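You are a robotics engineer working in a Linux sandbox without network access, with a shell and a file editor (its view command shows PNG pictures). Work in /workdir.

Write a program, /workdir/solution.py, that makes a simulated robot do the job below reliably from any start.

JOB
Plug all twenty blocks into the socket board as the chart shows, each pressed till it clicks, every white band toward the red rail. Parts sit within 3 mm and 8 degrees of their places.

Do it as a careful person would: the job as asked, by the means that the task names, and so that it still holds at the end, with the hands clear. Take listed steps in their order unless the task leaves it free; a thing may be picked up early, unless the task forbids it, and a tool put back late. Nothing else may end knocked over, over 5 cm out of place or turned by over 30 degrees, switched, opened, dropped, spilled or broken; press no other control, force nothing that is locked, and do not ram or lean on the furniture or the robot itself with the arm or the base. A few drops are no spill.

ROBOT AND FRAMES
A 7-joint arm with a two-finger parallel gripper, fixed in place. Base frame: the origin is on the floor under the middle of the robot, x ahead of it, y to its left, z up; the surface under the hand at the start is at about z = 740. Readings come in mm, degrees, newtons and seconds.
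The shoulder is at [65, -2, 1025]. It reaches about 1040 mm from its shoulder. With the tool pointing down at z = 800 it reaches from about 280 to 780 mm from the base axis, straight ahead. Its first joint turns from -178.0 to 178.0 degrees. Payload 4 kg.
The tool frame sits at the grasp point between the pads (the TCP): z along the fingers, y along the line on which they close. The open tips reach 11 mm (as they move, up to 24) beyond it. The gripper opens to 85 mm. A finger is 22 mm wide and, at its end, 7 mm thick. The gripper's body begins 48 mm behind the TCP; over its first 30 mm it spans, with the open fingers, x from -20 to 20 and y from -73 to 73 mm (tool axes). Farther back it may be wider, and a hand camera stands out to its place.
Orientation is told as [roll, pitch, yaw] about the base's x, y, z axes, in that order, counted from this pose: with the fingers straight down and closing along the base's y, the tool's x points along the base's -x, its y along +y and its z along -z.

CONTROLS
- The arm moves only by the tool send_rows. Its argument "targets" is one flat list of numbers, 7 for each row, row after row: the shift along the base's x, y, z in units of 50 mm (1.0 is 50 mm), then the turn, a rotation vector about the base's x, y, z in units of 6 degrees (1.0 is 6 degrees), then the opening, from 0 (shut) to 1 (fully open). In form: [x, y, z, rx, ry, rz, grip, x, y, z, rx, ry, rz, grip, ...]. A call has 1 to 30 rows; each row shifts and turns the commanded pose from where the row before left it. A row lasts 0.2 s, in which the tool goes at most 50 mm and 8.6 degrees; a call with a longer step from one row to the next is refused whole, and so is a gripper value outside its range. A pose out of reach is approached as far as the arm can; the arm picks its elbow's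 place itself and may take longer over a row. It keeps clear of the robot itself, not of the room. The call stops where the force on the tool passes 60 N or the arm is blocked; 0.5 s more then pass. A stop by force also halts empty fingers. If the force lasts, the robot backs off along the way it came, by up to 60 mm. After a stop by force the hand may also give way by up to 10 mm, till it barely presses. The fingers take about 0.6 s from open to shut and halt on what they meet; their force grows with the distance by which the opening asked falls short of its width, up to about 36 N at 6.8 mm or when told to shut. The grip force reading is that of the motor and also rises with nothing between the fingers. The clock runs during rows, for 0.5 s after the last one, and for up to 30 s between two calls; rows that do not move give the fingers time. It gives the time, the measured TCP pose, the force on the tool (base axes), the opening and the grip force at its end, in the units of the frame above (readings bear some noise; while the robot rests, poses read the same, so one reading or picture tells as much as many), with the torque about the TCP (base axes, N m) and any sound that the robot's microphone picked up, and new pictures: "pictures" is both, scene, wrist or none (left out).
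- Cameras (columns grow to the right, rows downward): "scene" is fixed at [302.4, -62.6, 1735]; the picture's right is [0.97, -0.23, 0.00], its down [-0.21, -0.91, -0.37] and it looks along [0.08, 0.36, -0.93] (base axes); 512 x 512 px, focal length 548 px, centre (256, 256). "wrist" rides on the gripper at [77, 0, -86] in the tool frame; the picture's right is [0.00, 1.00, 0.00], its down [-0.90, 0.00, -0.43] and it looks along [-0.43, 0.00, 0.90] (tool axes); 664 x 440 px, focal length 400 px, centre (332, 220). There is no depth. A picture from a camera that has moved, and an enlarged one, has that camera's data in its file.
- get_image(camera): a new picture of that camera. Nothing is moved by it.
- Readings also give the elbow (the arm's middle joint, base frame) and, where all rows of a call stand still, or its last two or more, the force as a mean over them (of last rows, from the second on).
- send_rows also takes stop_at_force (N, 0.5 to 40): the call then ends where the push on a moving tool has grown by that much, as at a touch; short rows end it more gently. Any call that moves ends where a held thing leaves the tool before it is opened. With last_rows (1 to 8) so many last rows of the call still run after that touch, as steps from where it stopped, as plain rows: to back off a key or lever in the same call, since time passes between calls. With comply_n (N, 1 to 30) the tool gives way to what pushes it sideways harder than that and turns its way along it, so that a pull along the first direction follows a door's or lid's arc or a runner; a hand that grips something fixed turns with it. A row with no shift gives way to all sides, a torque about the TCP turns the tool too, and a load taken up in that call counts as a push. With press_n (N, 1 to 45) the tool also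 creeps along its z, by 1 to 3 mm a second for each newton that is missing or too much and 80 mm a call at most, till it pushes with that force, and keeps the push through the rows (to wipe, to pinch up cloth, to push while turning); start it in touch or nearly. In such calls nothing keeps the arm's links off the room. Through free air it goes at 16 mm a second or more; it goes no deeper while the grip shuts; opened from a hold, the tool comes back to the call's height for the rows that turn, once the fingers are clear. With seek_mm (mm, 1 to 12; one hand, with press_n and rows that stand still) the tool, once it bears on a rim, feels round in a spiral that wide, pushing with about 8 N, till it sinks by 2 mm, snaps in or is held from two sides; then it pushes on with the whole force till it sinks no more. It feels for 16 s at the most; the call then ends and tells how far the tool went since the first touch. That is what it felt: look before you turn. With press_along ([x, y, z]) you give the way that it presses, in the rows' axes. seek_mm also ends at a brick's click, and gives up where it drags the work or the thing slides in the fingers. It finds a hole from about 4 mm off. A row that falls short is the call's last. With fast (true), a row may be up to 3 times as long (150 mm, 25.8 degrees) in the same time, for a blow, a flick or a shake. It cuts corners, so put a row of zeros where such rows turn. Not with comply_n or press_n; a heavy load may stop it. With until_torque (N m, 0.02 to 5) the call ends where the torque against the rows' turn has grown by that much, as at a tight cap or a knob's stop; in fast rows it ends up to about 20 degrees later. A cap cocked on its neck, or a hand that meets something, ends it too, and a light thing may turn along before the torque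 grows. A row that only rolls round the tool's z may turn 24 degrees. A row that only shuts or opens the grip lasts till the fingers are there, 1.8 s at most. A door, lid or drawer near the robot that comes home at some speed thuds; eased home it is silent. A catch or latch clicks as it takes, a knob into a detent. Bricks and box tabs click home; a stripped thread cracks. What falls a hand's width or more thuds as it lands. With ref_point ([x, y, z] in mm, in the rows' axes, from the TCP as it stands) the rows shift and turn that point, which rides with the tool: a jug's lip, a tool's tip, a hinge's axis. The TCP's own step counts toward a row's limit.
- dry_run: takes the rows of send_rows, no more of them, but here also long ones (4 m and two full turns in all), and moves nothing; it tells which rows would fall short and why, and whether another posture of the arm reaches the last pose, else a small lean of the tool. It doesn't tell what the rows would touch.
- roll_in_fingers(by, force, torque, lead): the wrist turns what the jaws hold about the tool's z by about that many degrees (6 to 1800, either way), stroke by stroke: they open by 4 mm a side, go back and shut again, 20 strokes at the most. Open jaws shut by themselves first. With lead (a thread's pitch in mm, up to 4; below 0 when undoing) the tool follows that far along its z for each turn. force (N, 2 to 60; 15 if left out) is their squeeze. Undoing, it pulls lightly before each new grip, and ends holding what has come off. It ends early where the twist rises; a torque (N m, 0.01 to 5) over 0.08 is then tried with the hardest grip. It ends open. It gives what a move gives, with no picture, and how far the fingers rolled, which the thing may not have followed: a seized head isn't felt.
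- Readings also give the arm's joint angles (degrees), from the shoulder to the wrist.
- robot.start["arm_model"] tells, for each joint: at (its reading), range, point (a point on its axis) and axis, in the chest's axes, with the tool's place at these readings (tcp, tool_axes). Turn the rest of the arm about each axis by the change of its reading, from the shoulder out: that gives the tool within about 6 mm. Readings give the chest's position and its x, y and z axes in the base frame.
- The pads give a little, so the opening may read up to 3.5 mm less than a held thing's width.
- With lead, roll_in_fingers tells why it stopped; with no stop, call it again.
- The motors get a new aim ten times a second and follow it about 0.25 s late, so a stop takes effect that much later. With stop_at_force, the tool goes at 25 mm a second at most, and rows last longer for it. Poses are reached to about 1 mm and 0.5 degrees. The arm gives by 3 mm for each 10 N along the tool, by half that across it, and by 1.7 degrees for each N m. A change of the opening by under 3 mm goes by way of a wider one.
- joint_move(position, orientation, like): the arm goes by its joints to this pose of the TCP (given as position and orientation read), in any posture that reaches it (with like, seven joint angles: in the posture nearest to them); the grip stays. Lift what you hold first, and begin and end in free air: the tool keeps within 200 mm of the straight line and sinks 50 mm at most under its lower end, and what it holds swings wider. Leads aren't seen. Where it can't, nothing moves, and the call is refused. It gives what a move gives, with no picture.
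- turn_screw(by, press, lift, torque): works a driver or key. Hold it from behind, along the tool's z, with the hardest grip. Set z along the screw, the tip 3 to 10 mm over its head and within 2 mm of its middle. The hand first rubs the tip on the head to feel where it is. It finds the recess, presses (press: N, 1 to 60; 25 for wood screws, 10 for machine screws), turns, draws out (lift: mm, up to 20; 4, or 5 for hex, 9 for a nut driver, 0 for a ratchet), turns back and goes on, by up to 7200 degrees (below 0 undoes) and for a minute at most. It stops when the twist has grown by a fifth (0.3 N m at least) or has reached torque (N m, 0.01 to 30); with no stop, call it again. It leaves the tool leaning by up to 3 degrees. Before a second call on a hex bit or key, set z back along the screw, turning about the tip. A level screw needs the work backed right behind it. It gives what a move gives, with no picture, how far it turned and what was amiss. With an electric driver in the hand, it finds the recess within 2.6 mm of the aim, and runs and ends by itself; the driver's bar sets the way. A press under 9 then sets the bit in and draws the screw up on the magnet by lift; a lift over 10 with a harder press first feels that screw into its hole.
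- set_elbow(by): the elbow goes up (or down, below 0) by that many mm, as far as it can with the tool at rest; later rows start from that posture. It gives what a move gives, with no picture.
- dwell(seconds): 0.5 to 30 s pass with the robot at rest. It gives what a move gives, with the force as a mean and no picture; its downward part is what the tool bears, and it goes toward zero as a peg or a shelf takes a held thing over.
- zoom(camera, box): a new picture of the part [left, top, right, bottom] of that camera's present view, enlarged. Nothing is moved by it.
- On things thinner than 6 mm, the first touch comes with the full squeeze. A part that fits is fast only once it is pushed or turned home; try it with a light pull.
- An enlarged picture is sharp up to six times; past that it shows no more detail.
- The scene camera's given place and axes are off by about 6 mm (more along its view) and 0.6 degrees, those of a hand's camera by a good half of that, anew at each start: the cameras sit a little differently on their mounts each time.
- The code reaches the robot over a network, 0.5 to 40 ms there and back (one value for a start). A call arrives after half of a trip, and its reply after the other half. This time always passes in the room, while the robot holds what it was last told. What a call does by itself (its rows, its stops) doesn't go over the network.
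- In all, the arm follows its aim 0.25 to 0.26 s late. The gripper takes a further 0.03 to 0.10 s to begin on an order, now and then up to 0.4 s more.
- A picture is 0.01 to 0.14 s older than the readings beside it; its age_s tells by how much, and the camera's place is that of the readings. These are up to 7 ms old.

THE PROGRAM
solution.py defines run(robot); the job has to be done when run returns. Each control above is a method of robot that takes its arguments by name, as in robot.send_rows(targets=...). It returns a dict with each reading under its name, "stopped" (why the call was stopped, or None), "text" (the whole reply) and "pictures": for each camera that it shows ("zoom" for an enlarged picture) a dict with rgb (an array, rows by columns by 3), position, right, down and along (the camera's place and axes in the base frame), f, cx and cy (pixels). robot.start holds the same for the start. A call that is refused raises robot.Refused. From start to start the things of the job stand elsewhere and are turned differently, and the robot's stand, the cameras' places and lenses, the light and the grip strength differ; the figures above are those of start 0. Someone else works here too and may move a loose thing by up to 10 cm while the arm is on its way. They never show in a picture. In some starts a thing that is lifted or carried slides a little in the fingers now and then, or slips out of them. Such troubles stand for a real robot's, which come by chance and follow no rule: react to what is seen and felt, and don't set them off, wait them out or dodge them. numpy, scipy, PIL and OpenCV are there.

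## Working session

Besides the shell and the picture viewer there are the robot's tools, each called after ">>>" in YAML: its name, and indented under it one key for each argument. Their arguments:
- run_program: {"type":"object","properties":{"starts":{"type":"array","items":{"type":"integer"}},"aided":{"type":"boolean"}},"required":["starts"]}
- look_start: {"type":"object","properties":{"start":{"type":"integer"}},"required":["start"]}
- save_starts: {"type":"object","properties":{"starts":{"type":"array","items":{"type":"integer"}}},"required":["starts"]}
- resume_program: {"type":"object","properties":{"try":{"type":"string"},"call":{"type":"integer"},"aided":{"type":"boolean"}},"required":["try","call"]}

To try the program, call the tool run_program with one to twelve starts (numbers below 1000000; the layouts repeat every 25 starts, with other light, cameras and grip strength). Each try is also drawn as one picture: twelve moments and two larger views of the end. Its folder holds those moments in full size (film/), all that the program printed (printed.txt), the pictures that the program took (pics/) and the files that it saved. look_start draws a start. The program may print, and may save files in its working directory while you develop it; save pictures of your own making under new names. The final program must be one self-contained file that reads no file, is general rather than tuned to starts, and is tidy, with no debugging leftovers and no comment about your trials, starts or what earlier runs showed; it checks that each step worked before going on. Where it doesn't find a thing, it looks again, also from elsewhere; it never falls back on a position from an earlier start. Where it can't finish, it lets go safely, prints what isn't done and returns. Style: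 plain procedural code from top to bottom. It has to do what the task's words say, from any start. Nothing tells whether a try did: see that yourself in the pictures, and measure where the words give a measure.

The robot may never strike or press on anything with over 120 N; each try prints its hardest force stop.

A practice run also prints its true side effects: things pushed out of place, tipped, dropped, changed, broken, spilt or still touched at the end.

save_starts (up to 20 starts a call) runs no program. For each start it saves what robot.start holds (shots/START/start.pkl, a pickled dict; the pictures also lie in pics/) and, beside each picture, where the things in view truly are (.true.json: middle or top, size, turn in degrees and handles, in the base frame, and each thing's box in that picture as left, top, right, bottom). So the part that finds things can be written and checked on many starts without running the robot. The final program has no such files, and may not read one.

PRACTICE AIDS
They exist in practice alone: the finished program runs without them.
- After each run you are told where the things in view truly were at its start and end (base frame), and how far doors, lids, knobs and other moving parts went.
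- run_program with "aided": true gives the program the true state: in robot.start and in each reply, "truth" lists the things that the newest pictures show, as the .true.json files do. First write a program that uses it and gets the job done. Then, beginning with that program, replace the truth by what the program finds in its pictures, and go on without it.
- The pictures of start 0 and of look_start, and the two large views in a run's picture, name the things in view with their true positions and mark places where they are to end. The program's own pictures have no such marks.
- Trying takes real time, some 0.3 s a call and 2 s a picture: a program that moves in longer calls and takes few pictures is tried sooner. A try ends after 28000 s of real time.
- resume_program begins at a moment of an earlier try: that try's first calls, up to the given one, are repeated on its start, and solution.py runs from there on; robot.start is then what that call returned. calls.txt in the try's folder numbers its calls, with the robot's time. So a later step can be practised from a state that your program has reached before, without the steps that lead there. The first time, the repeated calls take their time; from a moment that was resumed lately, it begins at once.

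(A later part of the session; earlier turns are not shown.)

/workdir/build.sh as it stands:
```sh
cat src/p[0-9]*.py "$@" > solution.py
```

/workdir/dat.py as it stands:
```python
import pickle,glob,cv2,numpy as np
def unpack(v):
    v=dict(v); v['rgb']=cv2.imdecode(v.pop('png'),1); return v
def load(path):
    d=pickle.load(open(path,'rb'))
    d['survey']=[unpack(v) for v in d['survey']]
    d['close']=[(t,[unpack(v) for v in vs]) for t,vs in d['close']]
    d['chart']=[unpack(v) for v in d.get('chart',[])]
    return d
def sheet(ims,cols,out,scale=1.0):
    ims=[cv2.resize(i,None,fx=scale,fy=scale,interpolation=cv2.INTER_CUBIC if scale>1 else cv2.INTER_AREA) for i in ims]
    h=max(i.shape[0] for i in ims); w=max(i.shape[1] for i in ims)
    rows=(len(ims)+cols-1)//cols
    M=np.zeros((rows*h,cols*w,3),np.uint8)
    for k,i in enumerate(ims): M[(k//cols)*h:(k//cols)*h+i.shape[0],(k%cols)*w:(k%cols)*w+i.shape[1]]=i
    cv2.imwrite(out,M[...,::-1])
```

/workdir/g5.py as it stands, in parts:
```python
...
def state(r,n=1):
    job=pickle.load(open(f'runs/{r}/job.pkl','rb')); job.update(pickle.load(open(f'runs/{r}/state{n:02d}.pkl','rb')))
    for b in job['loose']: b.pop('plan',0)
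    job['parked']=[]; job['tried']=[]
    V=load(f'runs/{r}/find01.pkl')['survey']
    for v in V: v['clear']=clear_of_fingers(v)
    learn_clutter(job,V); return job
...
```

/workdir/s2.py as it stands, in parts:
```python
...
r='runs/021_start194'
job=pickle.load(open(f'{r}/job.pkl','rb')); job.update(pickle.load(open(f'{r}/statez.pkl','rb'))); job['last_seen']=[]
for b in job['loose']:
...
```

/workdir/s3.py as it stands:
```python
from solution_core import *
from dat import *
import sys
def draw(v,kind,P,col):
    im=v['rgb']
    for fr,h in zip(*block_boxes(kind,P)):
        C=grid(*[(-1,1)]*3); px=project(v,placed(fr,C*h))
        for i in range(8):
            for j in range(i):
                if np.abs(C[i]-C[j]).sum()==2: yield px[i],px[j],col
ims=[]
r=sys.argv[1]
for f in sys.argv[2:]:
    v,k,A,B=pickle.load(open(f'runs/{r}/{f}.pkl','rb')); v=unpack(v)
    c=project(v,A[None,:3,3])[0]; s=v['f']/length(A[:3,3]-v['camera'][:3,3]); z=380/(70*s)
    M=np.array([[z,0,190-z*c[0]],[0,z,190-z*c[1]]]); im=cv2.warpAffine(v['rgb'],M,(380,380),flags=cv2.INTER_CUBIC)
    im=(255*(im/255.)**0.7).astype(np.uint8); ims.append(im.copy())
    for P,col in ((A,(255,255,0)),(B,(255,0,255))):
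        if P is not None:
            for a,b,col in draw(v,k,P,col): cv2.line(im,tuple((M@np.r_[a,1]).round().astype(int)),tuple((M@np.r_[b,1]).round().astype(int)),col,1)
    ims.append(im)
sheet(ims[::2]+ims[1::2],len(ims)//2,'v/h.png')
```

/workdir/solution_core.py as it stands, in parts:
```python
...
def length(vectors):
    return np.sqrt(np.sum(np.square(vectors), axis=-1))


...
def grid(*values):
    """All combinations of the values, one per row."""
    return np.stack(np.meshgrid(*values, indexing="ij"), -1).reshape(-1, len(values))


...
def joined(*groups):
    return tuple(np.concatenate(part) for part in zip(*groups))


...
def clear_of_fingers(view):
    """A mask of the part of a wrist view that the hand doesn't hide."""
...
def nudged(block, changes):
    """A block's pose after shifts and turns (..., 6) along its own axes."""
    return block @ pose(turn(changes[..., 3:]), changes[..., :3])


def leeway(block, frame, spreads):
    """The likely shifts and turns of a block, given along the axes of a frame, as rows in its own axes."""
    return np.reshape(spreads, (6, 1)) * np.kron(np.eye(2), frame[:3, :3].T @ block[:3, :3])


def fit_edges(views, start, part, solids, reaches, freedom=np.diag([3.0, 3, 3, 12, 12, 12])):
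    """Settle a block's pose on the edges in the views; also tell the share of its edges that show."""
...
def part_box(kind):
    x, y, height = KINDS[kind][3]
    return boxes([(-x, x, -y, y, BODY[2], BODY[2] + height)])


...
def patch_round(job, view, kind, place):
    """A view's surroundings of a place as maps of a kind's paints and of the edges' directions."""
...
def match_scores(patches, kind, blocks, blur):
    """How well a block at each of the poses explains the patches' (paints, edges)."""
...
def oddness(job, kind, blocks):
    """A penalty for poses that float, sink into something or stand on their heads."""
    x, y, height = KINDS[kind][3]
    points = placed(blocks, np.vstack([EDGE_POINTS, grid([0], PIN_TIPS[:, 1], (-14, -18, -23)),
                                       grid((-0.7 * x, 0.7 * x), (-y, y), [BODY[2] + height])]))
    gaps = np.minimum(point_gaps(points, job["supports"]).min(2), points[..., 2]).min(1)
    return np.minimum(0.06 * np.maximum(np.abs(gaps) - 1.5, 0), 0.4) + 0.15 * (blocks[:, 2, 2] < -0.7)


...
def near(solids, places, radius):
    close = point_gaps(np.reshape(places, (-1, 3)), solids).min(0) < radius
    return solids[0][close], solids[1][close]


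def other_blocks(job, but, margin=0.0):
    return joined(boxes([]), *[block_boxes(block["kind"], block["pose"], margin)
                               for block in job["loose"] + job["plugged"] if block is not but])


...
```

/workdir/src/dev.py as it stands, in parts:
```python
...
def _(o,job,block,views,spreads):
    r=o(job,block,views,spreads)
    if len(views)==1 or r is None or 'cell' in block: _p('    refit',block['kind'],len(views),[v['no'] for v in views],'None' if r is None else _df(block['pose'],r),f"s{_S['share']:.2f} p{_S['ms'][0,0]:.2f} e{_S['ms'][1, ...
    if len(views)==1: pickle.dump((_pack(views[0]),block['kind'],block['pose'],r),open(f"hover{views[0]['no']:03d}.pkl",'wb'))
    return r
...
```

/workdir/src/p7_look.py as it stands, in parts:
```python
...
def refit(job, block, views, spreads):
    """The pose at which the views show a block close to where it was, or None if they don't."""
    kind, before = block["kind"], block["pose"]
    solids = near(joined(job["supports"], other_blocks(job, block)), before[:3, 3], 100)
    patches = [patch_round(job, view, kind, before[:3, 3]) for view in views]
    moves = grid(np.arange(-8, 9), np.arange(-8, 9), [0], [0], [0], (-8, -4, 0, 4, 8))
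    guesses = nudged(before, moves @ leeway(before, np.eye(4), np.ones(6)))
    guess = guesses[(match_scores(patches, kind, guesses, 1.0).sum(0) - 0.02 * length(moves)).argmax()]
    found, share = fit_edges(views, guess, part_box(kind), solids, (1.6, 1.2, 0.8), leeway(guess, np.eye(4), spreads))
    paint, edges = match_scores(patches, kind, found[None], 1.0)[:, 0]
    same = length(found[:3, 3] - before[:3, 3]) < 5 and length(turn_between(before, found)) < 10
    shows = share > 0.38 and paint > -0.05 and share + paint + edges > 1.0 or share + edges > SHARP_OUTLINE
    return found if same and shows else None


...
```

View /workdir/v/h.png

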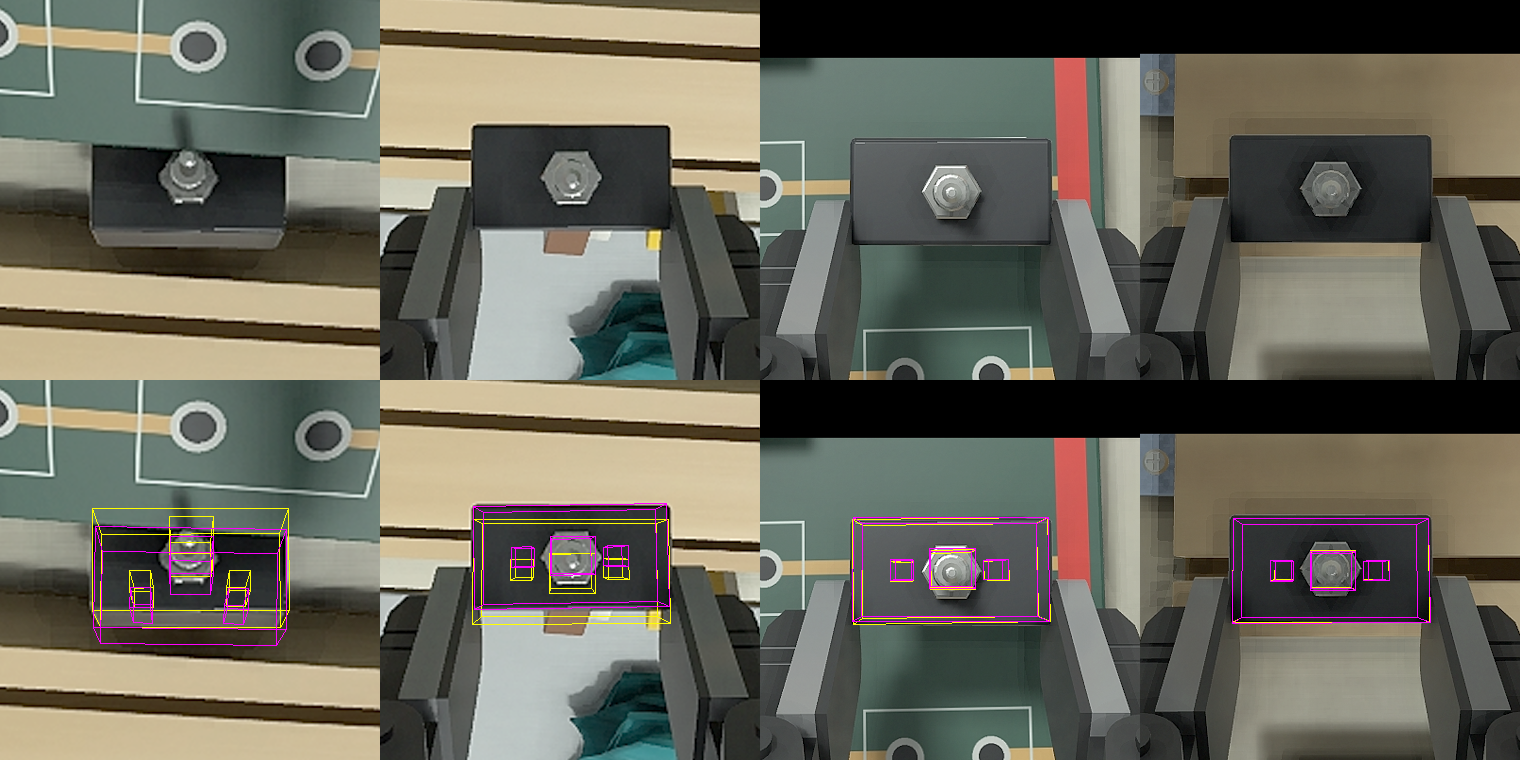

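```bash
cd /workdir && cat > s4.py <<'EOF'
from solution_core import *
from dat import *
import sys
def both(job, block, views, spreads):
    kind, before = block["kind"], block["pose"]
    solids = near(joined(job["supports"], other_blocks(job, block)), before[:3, 3], 100)
    patches = [patch_round(job, view, kind, before[:3, 3]) for view in views]
    moves = grid(np.arange(-8, 9), np.arange(-8, 9), [0], [0], [0], (-8, -4, 0, 4, 8))
    guesses = nudged(before, moves @ leeway(before, np.eye(4), np.ones(6)))
    guess = guesses[(match_scores(patches, kind, guesses, 1.0).sum(0) - 0.02 * length(moves)).argmax()]
    out=[]
    for g in (guess,before):
        found, share = fit_edges(views, g, part_box(kind), solids, (1.6, 1.2, 0.8), leeway(g, np.eye(4), spreads))
        paint, edges = match_scores(patches, kind, found[None], 1.0)[:, 0]
        out.append((found,share,paint,edges))
    return out
n=0
for r in sorted(glob.glob('runs/02[012]_*')+glob.glob('runs/019_*'))[int(sys.argv[1])::2]:
    try: job=pickle.load(open(f'{r}/job.pkl','rb'))
    except Exception: continue
    S=[pickle.load(open(f,'rb')) for f in sorted(glob.glob(r+'/state[0-9]*.pkl'))]
    for f in sorted(glob.glob(r+'/hover*.pkl')):
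        v,k,A,B=pickle.load(open(f,'rb')); v=unpack(v); v['clear']=clear_of_fingers(v)
        m=[(s,b) for s in S for b in s['loose'] if np.allclose(b['pose'],A)]
        if not m: continue
        s,b=m[-1]; job['loose'],job['plugged']=s['loose'],s['plugged']
        sp=(3, 3, 0.1, 0.2, 0.2, 6) if np.abs(A[2, :3]).max() > 0.9999 else (2, 2, 0.7, 2, 2, 3)
        o=both(job,b,[v],sp); n+=1
        if length(o[0][0][:3,3]-o[1][0][:3,3])>1.0 or B is None:
            print(f[5:-4],k[:8],A[:3,3].round().astype(int),'NONE' if B is None else '',*[f"| d{length(x[0][:3,3]-A[:3,3]):.1f} s{x[1]:.2f} p{x[2]:.2f} e{x[3]:.2f}" for x in o],flush=True)
print(n)
EOF
(timeout 560 python s4.py 0 > o1.txt 2>&1 & timeout 560 python s4.py 1 > o2.txt 2>&1; wait); cat o1.txt o2.txt | sort | cut -c1-150
```

```text
019_start139/hover047 buzzer [-118   -3   17]  | d1.3 s0.93 p0.55 e0.64 | d0.3 s0.92 p0.51 e0.62
020_start152/hover067 resistor [-178  -79   26]  | d1.7 s0.94 p0.49 e0.79 | d0.0 s0.57 p0.37 e0.55
020_start155/hover111 push but [ -81 -181   23] NONE | d0.5 s0.02 p-0.86 e-0.01 | d0.5 s0.02 p-0.86 e-0.01
020_start155/hover118 diode [-178  101   26] NONE | d6.4 s0.70 p0.48 e0.52 | d1.1 s0.54 p0.10 e0.24
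020_start157/hover076 toggle [-117   33   14]  | d1.5 s0.85 p-0.05 e0.43 | d0.0 s0.95 p0.05 e0.41
020_start162/hover064 resistor [178 -19  26]  | d3.2 s0.89 p0.35 e0.79 | d0.5 s0.61 p0.14 e0.49
020_start162/hover120 resistor [117  46  10]  | d2.7 s0.65 p0.62 e0.50 | d0.2 s0.60 p0.58 e0.40
020_start168/hover051 power re [-267  -36   16]  | d2.6 s0.69 p0.94 e0.65 | d0.2 s0.93 p0.78 e0.67
020_start168/hover114 green la [276 156  23]  | d2.0 s0.76 p0.74 e0.50 | d0.6 s0.78 p0.73 e0.43
020_start169/hover163 resistor [-213  -19   25] NONE | d0.9 s0.34 p-0.91 e0.36 | d0.9 s0.34 p-0.91 e0.36
020_start169/hover196 resistor [-188   40   26] NONE | d7.9 s0.29 p0.08 e0.07 | d1.0 s0.27 p-0.10 e-0.05
020_start169/hover320 green la [-161  -79   25]  | d2.5 s0.90 p0.95 e0.70 | d0.4 s0.53 p0.74 e0.39
020_start169/hover330 toggle [195  43  25]  | d2.9 s0.68 p0.75 e0.72 | d1.1 s0.63 p0.63 e0.65
020_start169/hover422 buzzer [-214  -20   25] NONE | d4.7 s0.23 p0.27 e0.22 | d0.7 s0.38 p-0.02 e-0.02
020_start169/hover453 link [ 142 -136   25] NONE | d11.5 s0.49 p-0.10 e0.30 | d0.6 s0.24 p-0.19 e0.15
020_start173/hover087 buzzer [  9 169  23]  | d1.0 s0.87 p0.68 e0.68 | d0.4 s0.81 p0.64 e0.64
021_start181/hover088 link [273  92  23] NONE | d0.2 s0.02 p-0.86 e0.00 | d0.2 s0.02 p-0.86 e0.00
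021_start189/hover104 green la [255 180  23]  | d1.4 s0.79 p0.79 e0.52 | d0.9 s0.82 p0.76 e0.45
021_start193/hover051 power re [-267  -36   16]  | d2.2 s0.79 p0.88 e0.69 | d0.4 s0.93 p0.80 e0.67
021_start193/hover108 green la [277 156  23]  | d1.5 s0.73 p0.77 e0.50 | d0.3 s0.81 p0.78 e0.46
022_start202/hover067 resistor [-179  -79   26]  | d1.7 s0.81 p0.38 e0.77 | d0.4 s0.58 p0.30 e0.60
022_start203/hover102 capacito [-118  -35   23]  | d3.2 s0.49 p0.58 e0.31 | d0.5 s0.50 p0.39 e0.30
022_start203/hover107 capacito [-123  -30   14]  | d2.0 s0.84 p0.12 e0.66 | d0.4 s0.84 p0.06 e0.53
022_start205/hover054 green la [118   0  15]  | d2.3 s0.55 p0.61 e0.64 | d0.6 s0.94 p0.60 e0.55
022_start205/hover057 bulb [-118   14   15] NONE | d5.5 s0.86 p0.44 e0.58 | d0.2 s0.93 p0.40 e0.37
022_start205/hover119 push but [ -81 -181   23] NONE | d0.0 s0.01 p-0.83 e0.00 | d0.0 s0.01 p-0.83 e0.00
022_start207/hover067 bulb [-118  -41   15]  | d4.1 s0.77 p0.45 e0.54 | d0.5 s0.97 p0.30 e0.36
022_start207/hover076 toggle [-117   33   14]  | d4.3 s0.65 p0.00 e0.52 | d0.4 s0.93 p-0.05 e0.39
022_start210/hover086 resistor [250  43  23] NONE | d6.2 s0.10 p-0.91 e0.20 | d0.2 s0.01 p-0.91 e0.01
022_start212/hover073 resistor [ 179 -140   26] NONE | d2.5 s0.55 p-0.42 e0.57 | d0.3 s0.73 p-0.44 e0.55
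022_start215/hover045 diode [-180  -79   26]  | d1.2 s0.88 p0.71 e0.92 | d0.3 s0.64 p0.64 e0.74
022_start215/hover066 link [ 90 157  23] NONE | d9.8 s0.28 p-0.69 e0.15 | d0.8 s0.13 p-0.80 e-0.03
565
588
```

```bash
cd /workdir && python - <<'EOF'
def sub(f,a,b):
    s=open(f).read(); assert s.count(a)==1,(f,a,s.count(a)); open(f,'w').write(s.replace(a,b))
sub('src/p7_look.py',"""    found, share = fit_edges(views, guess, part_box(kind), solids, (1.6, 1.2, 0.8), leeway(guess, np.eye(4), spreads))
""","""    fits = [fit_edges(views, start, part_box(kind), solids, (1.6, 1.2, 0.8), leeway(start, np.eye(4), spreads))
            for start in (before, guess)]
    found, share = max(fits, key=lambda fit: fit[1])
""")
sub('src/dev.py',"""    r=o(job,block,views,spreads)
""","""    _S['shares']=[]; r=o(job,block,views,spreads); _S['share']=max(_S['shares'])
""")
EOF
grep -n "capacit" runs/022_start203/log.txt | cut -c1-150; sed -n '/^MOVE 26 /,/^MOVE 28 /p' runs/022_start212/log.txt | cut -c1-150 | head -40; python s3.py 022_start203 hover102 hover107; grep -h "refit .* 1 \[" runs/02[12]_*/log.txt | grep -v None | grep -o " s0\.[0-9]" | sort | uniq -c
```

```text
14:      capacitor [-118.2  -35.    23. ] t0 y11 S2.17 s0.77 p0.69
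406:MOVE 20 capacitor [-118.1  -34.9   23. ] t0 y12 c3.5/5.6 w34/47 tw0 0>0 cell 18 call 452 t 855.4 real 900 cpu 120
408:    refit capacitor 1 [102] [-2.9 -1.3  0.   0.  -0.  -6.6] s0.49 p0.58 e0.31
417:      capacitor [-123.2  -30.3   13.9] t56 y0 S2.56 s0.82 p1.04
418:MOVE 21 capacitor [-123.2  -30.3   13.9] t56 y0 c3.4/8.0 w34/47 tw0 41>15 cell 18 call 472 t 892.3 real 924 cpu 123
420:    refit capacitor 1 [107] [ 2.  -0.1 -0.1 -0.2 -0.2  0.4] s0.84 p0.12 e0.66
437:MOVE 22 capacitor [205.  -21.3  25. ] t0 y-0 c1.4/1.7 w18/31 tw0 0>0 cell 18 call 492 t 928.6 real 953 cpu 127
439:    refit capacitor 1 [110] [-0.6  0.7  0.  -0.  -0.  -1. ] s0.88 p0.67 e0.69
502:    refit capacitor 4 [119, 118, 120, 117] [-0.  -0.2 -0.1 -0.2 -1.   0.8] s0.73 p0.68 e0.73
MOVE 26 toggle [277.6 203.   23. ] t0 y-88 c7.0/7.7 w18/37 tw13 26>22 cell 8 call 604 t 1109.0 real 1126 cpu 152
      open 37.0 37.1 [-0.9  0.6  0.6]
    refit toggle 1 [136] [ 0.2 -0.7 -0.   0.   0.  -0.6] s0.96 p0.57 e0.86
      feel 42.3 -> [ 0.2  0.3 -1.3  0.   0.2 -0.2] [ 0.8 -0.4 -0.4] True
      feel 0.8 -> [-0.2  0.2  0.2  0.   0.1  0.4] [-0.3  1.1  0.5] True
      feel 17.7 -> [ 0.5 -0.4  0.6 -0.   0.3 -0.3] [-0.4 -0.1 -0.2] True
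      open 0.0 19.0 [0.1 0.3 2.6]
      ! 613 [] stopped in row 9: the held thing left the tool; the commanded pose is  [-0.9  0.5 -0.8] 0.3
      open 37.0 36.8 [ 0.6 -0.5 -0.1]
  TAKE FAILED
      swung ['straight'] [  9.  40. -16.  83.  25.  26. -21.] [-12.  55. -35.  57.  17.  50.   7.]
  find 4 views [162.6  88.    9. ] [392.6 318.   59. ] 1 missing 1 s
      toggle [258.9 183.3   9. ] t90 y70 S2.07 s0.69 p0.71
MOVE 27 toggle [258.9 183.3   9. ] t90 y70 c10.4/20.9 w34/53 tw8 53>38 cell None call 625 t 1141.0 real 1148 cpu 156
      open 53.0 53.3 [0.8 0.1 0. ]
    refit toggle 1 [142] [-0.7 -0.2 -0.   0.   0.   0.2] s0.84 p0.92 e0.75
      feel 88.6 -> [-1.2 -0.1 -0.1 -0.4 -0.4 -0.3] [ 0.4 -0.4 -0.2] True
      feel 0.7 -> [-0.  -0.8  0.2  0.2  0.2 -0.1] [ 0.6 -0.1 -0.2] True
      feel 0.6 -> [ 0.6  0.4 -0.1  0.   0.  -0.1] [-0.8  0.6  1. ] True
      feel 17.8 -> [-0.5  0.2 -0.1 -0.1  0.1  0.3] [0.  0.3 0.6] True
      open 0.0 35.0 [ 0.6 -0.1  0.5]
    seen 143 [-0.1  0.1  0.  -3.   0.5  3.5] [0.73] (3, 3)
      feel 39.9 -> [-0.8 -0.7 -0.8  0.  -0.1  0.2] [-0.6  0.9 -0.1] True
    seen 144 [-0.1 -0.1 -0.2 -0.1  0.   0. ] [0.74] (0.7, 3)
      feel 1.7 -> [ 0.3 -0.2  0.1 -0.1 -0.1  0.1] [-0.5 -0.4  0.1] True
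      feel 22.3 -> [0.8 0.6 0.2 0.  0.  0.1] [0.6 0.7 0.5] True
    push  [ 0.2 -0.3 19.3 -0.1 -0.1  0.2] left -2.8 [0.6 0.7 0.5] 
  set_down None [203.7 100.4  30. ] t0 y-180 done [ 1.   0.3 -2.8 -0.1 -0.1  0.3] [0.6 0.7 0.5]
      open 42.0 42.2 [-0.4  0.  -0.8]
MOVE 28 toggle [204.8 100.7  25. ] t0 y-180 c1.4/1.7 w18/31 tw0 0>0 cell 8 call 642 t 1184.0 real 1175 cpu 161
      1  s0.4
      1  s0.5
      4  s0.6
     52  s0.7
    333  s0.8
    137  s0.9
```

View /workdir/v/h.png

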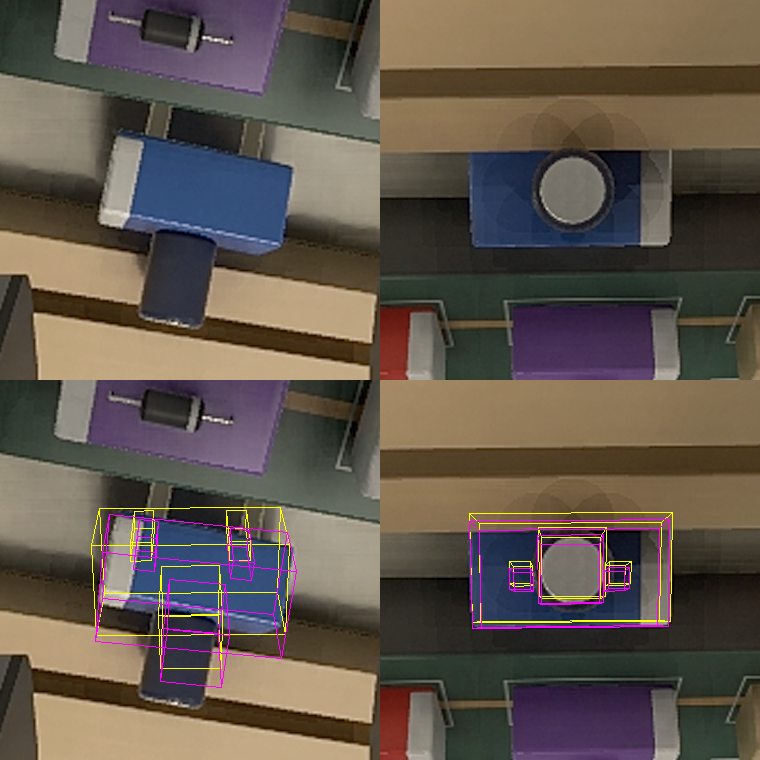

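```bash
cd /workdir && sh build.sh && cp solution.py solution_core.py && python - <<'EOF'
import ast,re,collections
s=open('solution.py').read(); t=ast.parse(s)
print(len(s.splitlines()),'lines; longest',max(map(len,s.splitlines())))
used=collections.Counter(n.id for n in ast.walk(t) if isinstance(n,ast.Name) and isinstance(n.ctx,ast.Load))
top=[n.name for n in t.body if isinstance(n,ast.FunctionDef)]+[x.id for n in t.body if isinstance(n,ast.Assign) for tg in n.targets for x in ast.walk(tg) if isinstance(x,ast.Name)]+[a.asname or a.name for n in t.body if isinstance(n,(ast.Import,ast.ImportFrom)) for a in n.names]
print('unused top',[n for n in top if not used[n]])
for f in t.body:
    if isinstance(f,ast.FunctionDef):
        st={n.id for n in ast.walk(f) if isinstance(n,ast.Name) and isinstance(n.ctx,ast.Store)}|{a.arg for a in f.args.args}
        ld={n.id for n in ast.walk(f) if isinstance(n,ast.Name) and isinstance(n.ctx,ast.Load)}
        if st-ld-{'_'}: print(f.name,st-ld-{'_'})
print([l.strip() for l in s.splitlines() if re.search(r'\bopen\(|pickle|truth|imread|imwrite|print\(|import ',l)])
print([l.strip()[:110] for l in s.splitlines() if '#' in l and '----' not in l])
print(set(re.findall(r'job\["(\w+)"\]',s)))
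EOF
md5sum solution.py
```

```text
1890 lines; longest 120
unused top ['run']
['import functools', 'import itertools', 'import cv2', 'import numpy as np', 'from scipy.ndimage import gaussian_filter, maximum_filter', 'from scipy.optimize import least_squares, linear_sum_assignment', 'from scipy.spatial.transform import Rotation', 'print(f"Not done: {unfound} was not found, so no block is plugged in.")', 'print("Not done: these blocks are not plugged in: " + ", ".join(left))']
["# For each kind: how many, the body's paint, the paint and size (half x, half y, height) of its part, and if b"]
{'plugged', 'last_seen', 'heard', 'home', 'tool', 'wanted', 'refused', 'force', 'paints', 'grounds', 'bench', 'opening', 'fixed', 'racks', 'tried', 'clutter', 'arm', 'tall', 'read', 'load', 'gain', 'parked', 'joints', 'robot', 'width', 'loose', 'mount_error', 'supports', 'read_error', 'stopped'}
f5f03b1dacc394076501f9034075eff8  solution.py
```

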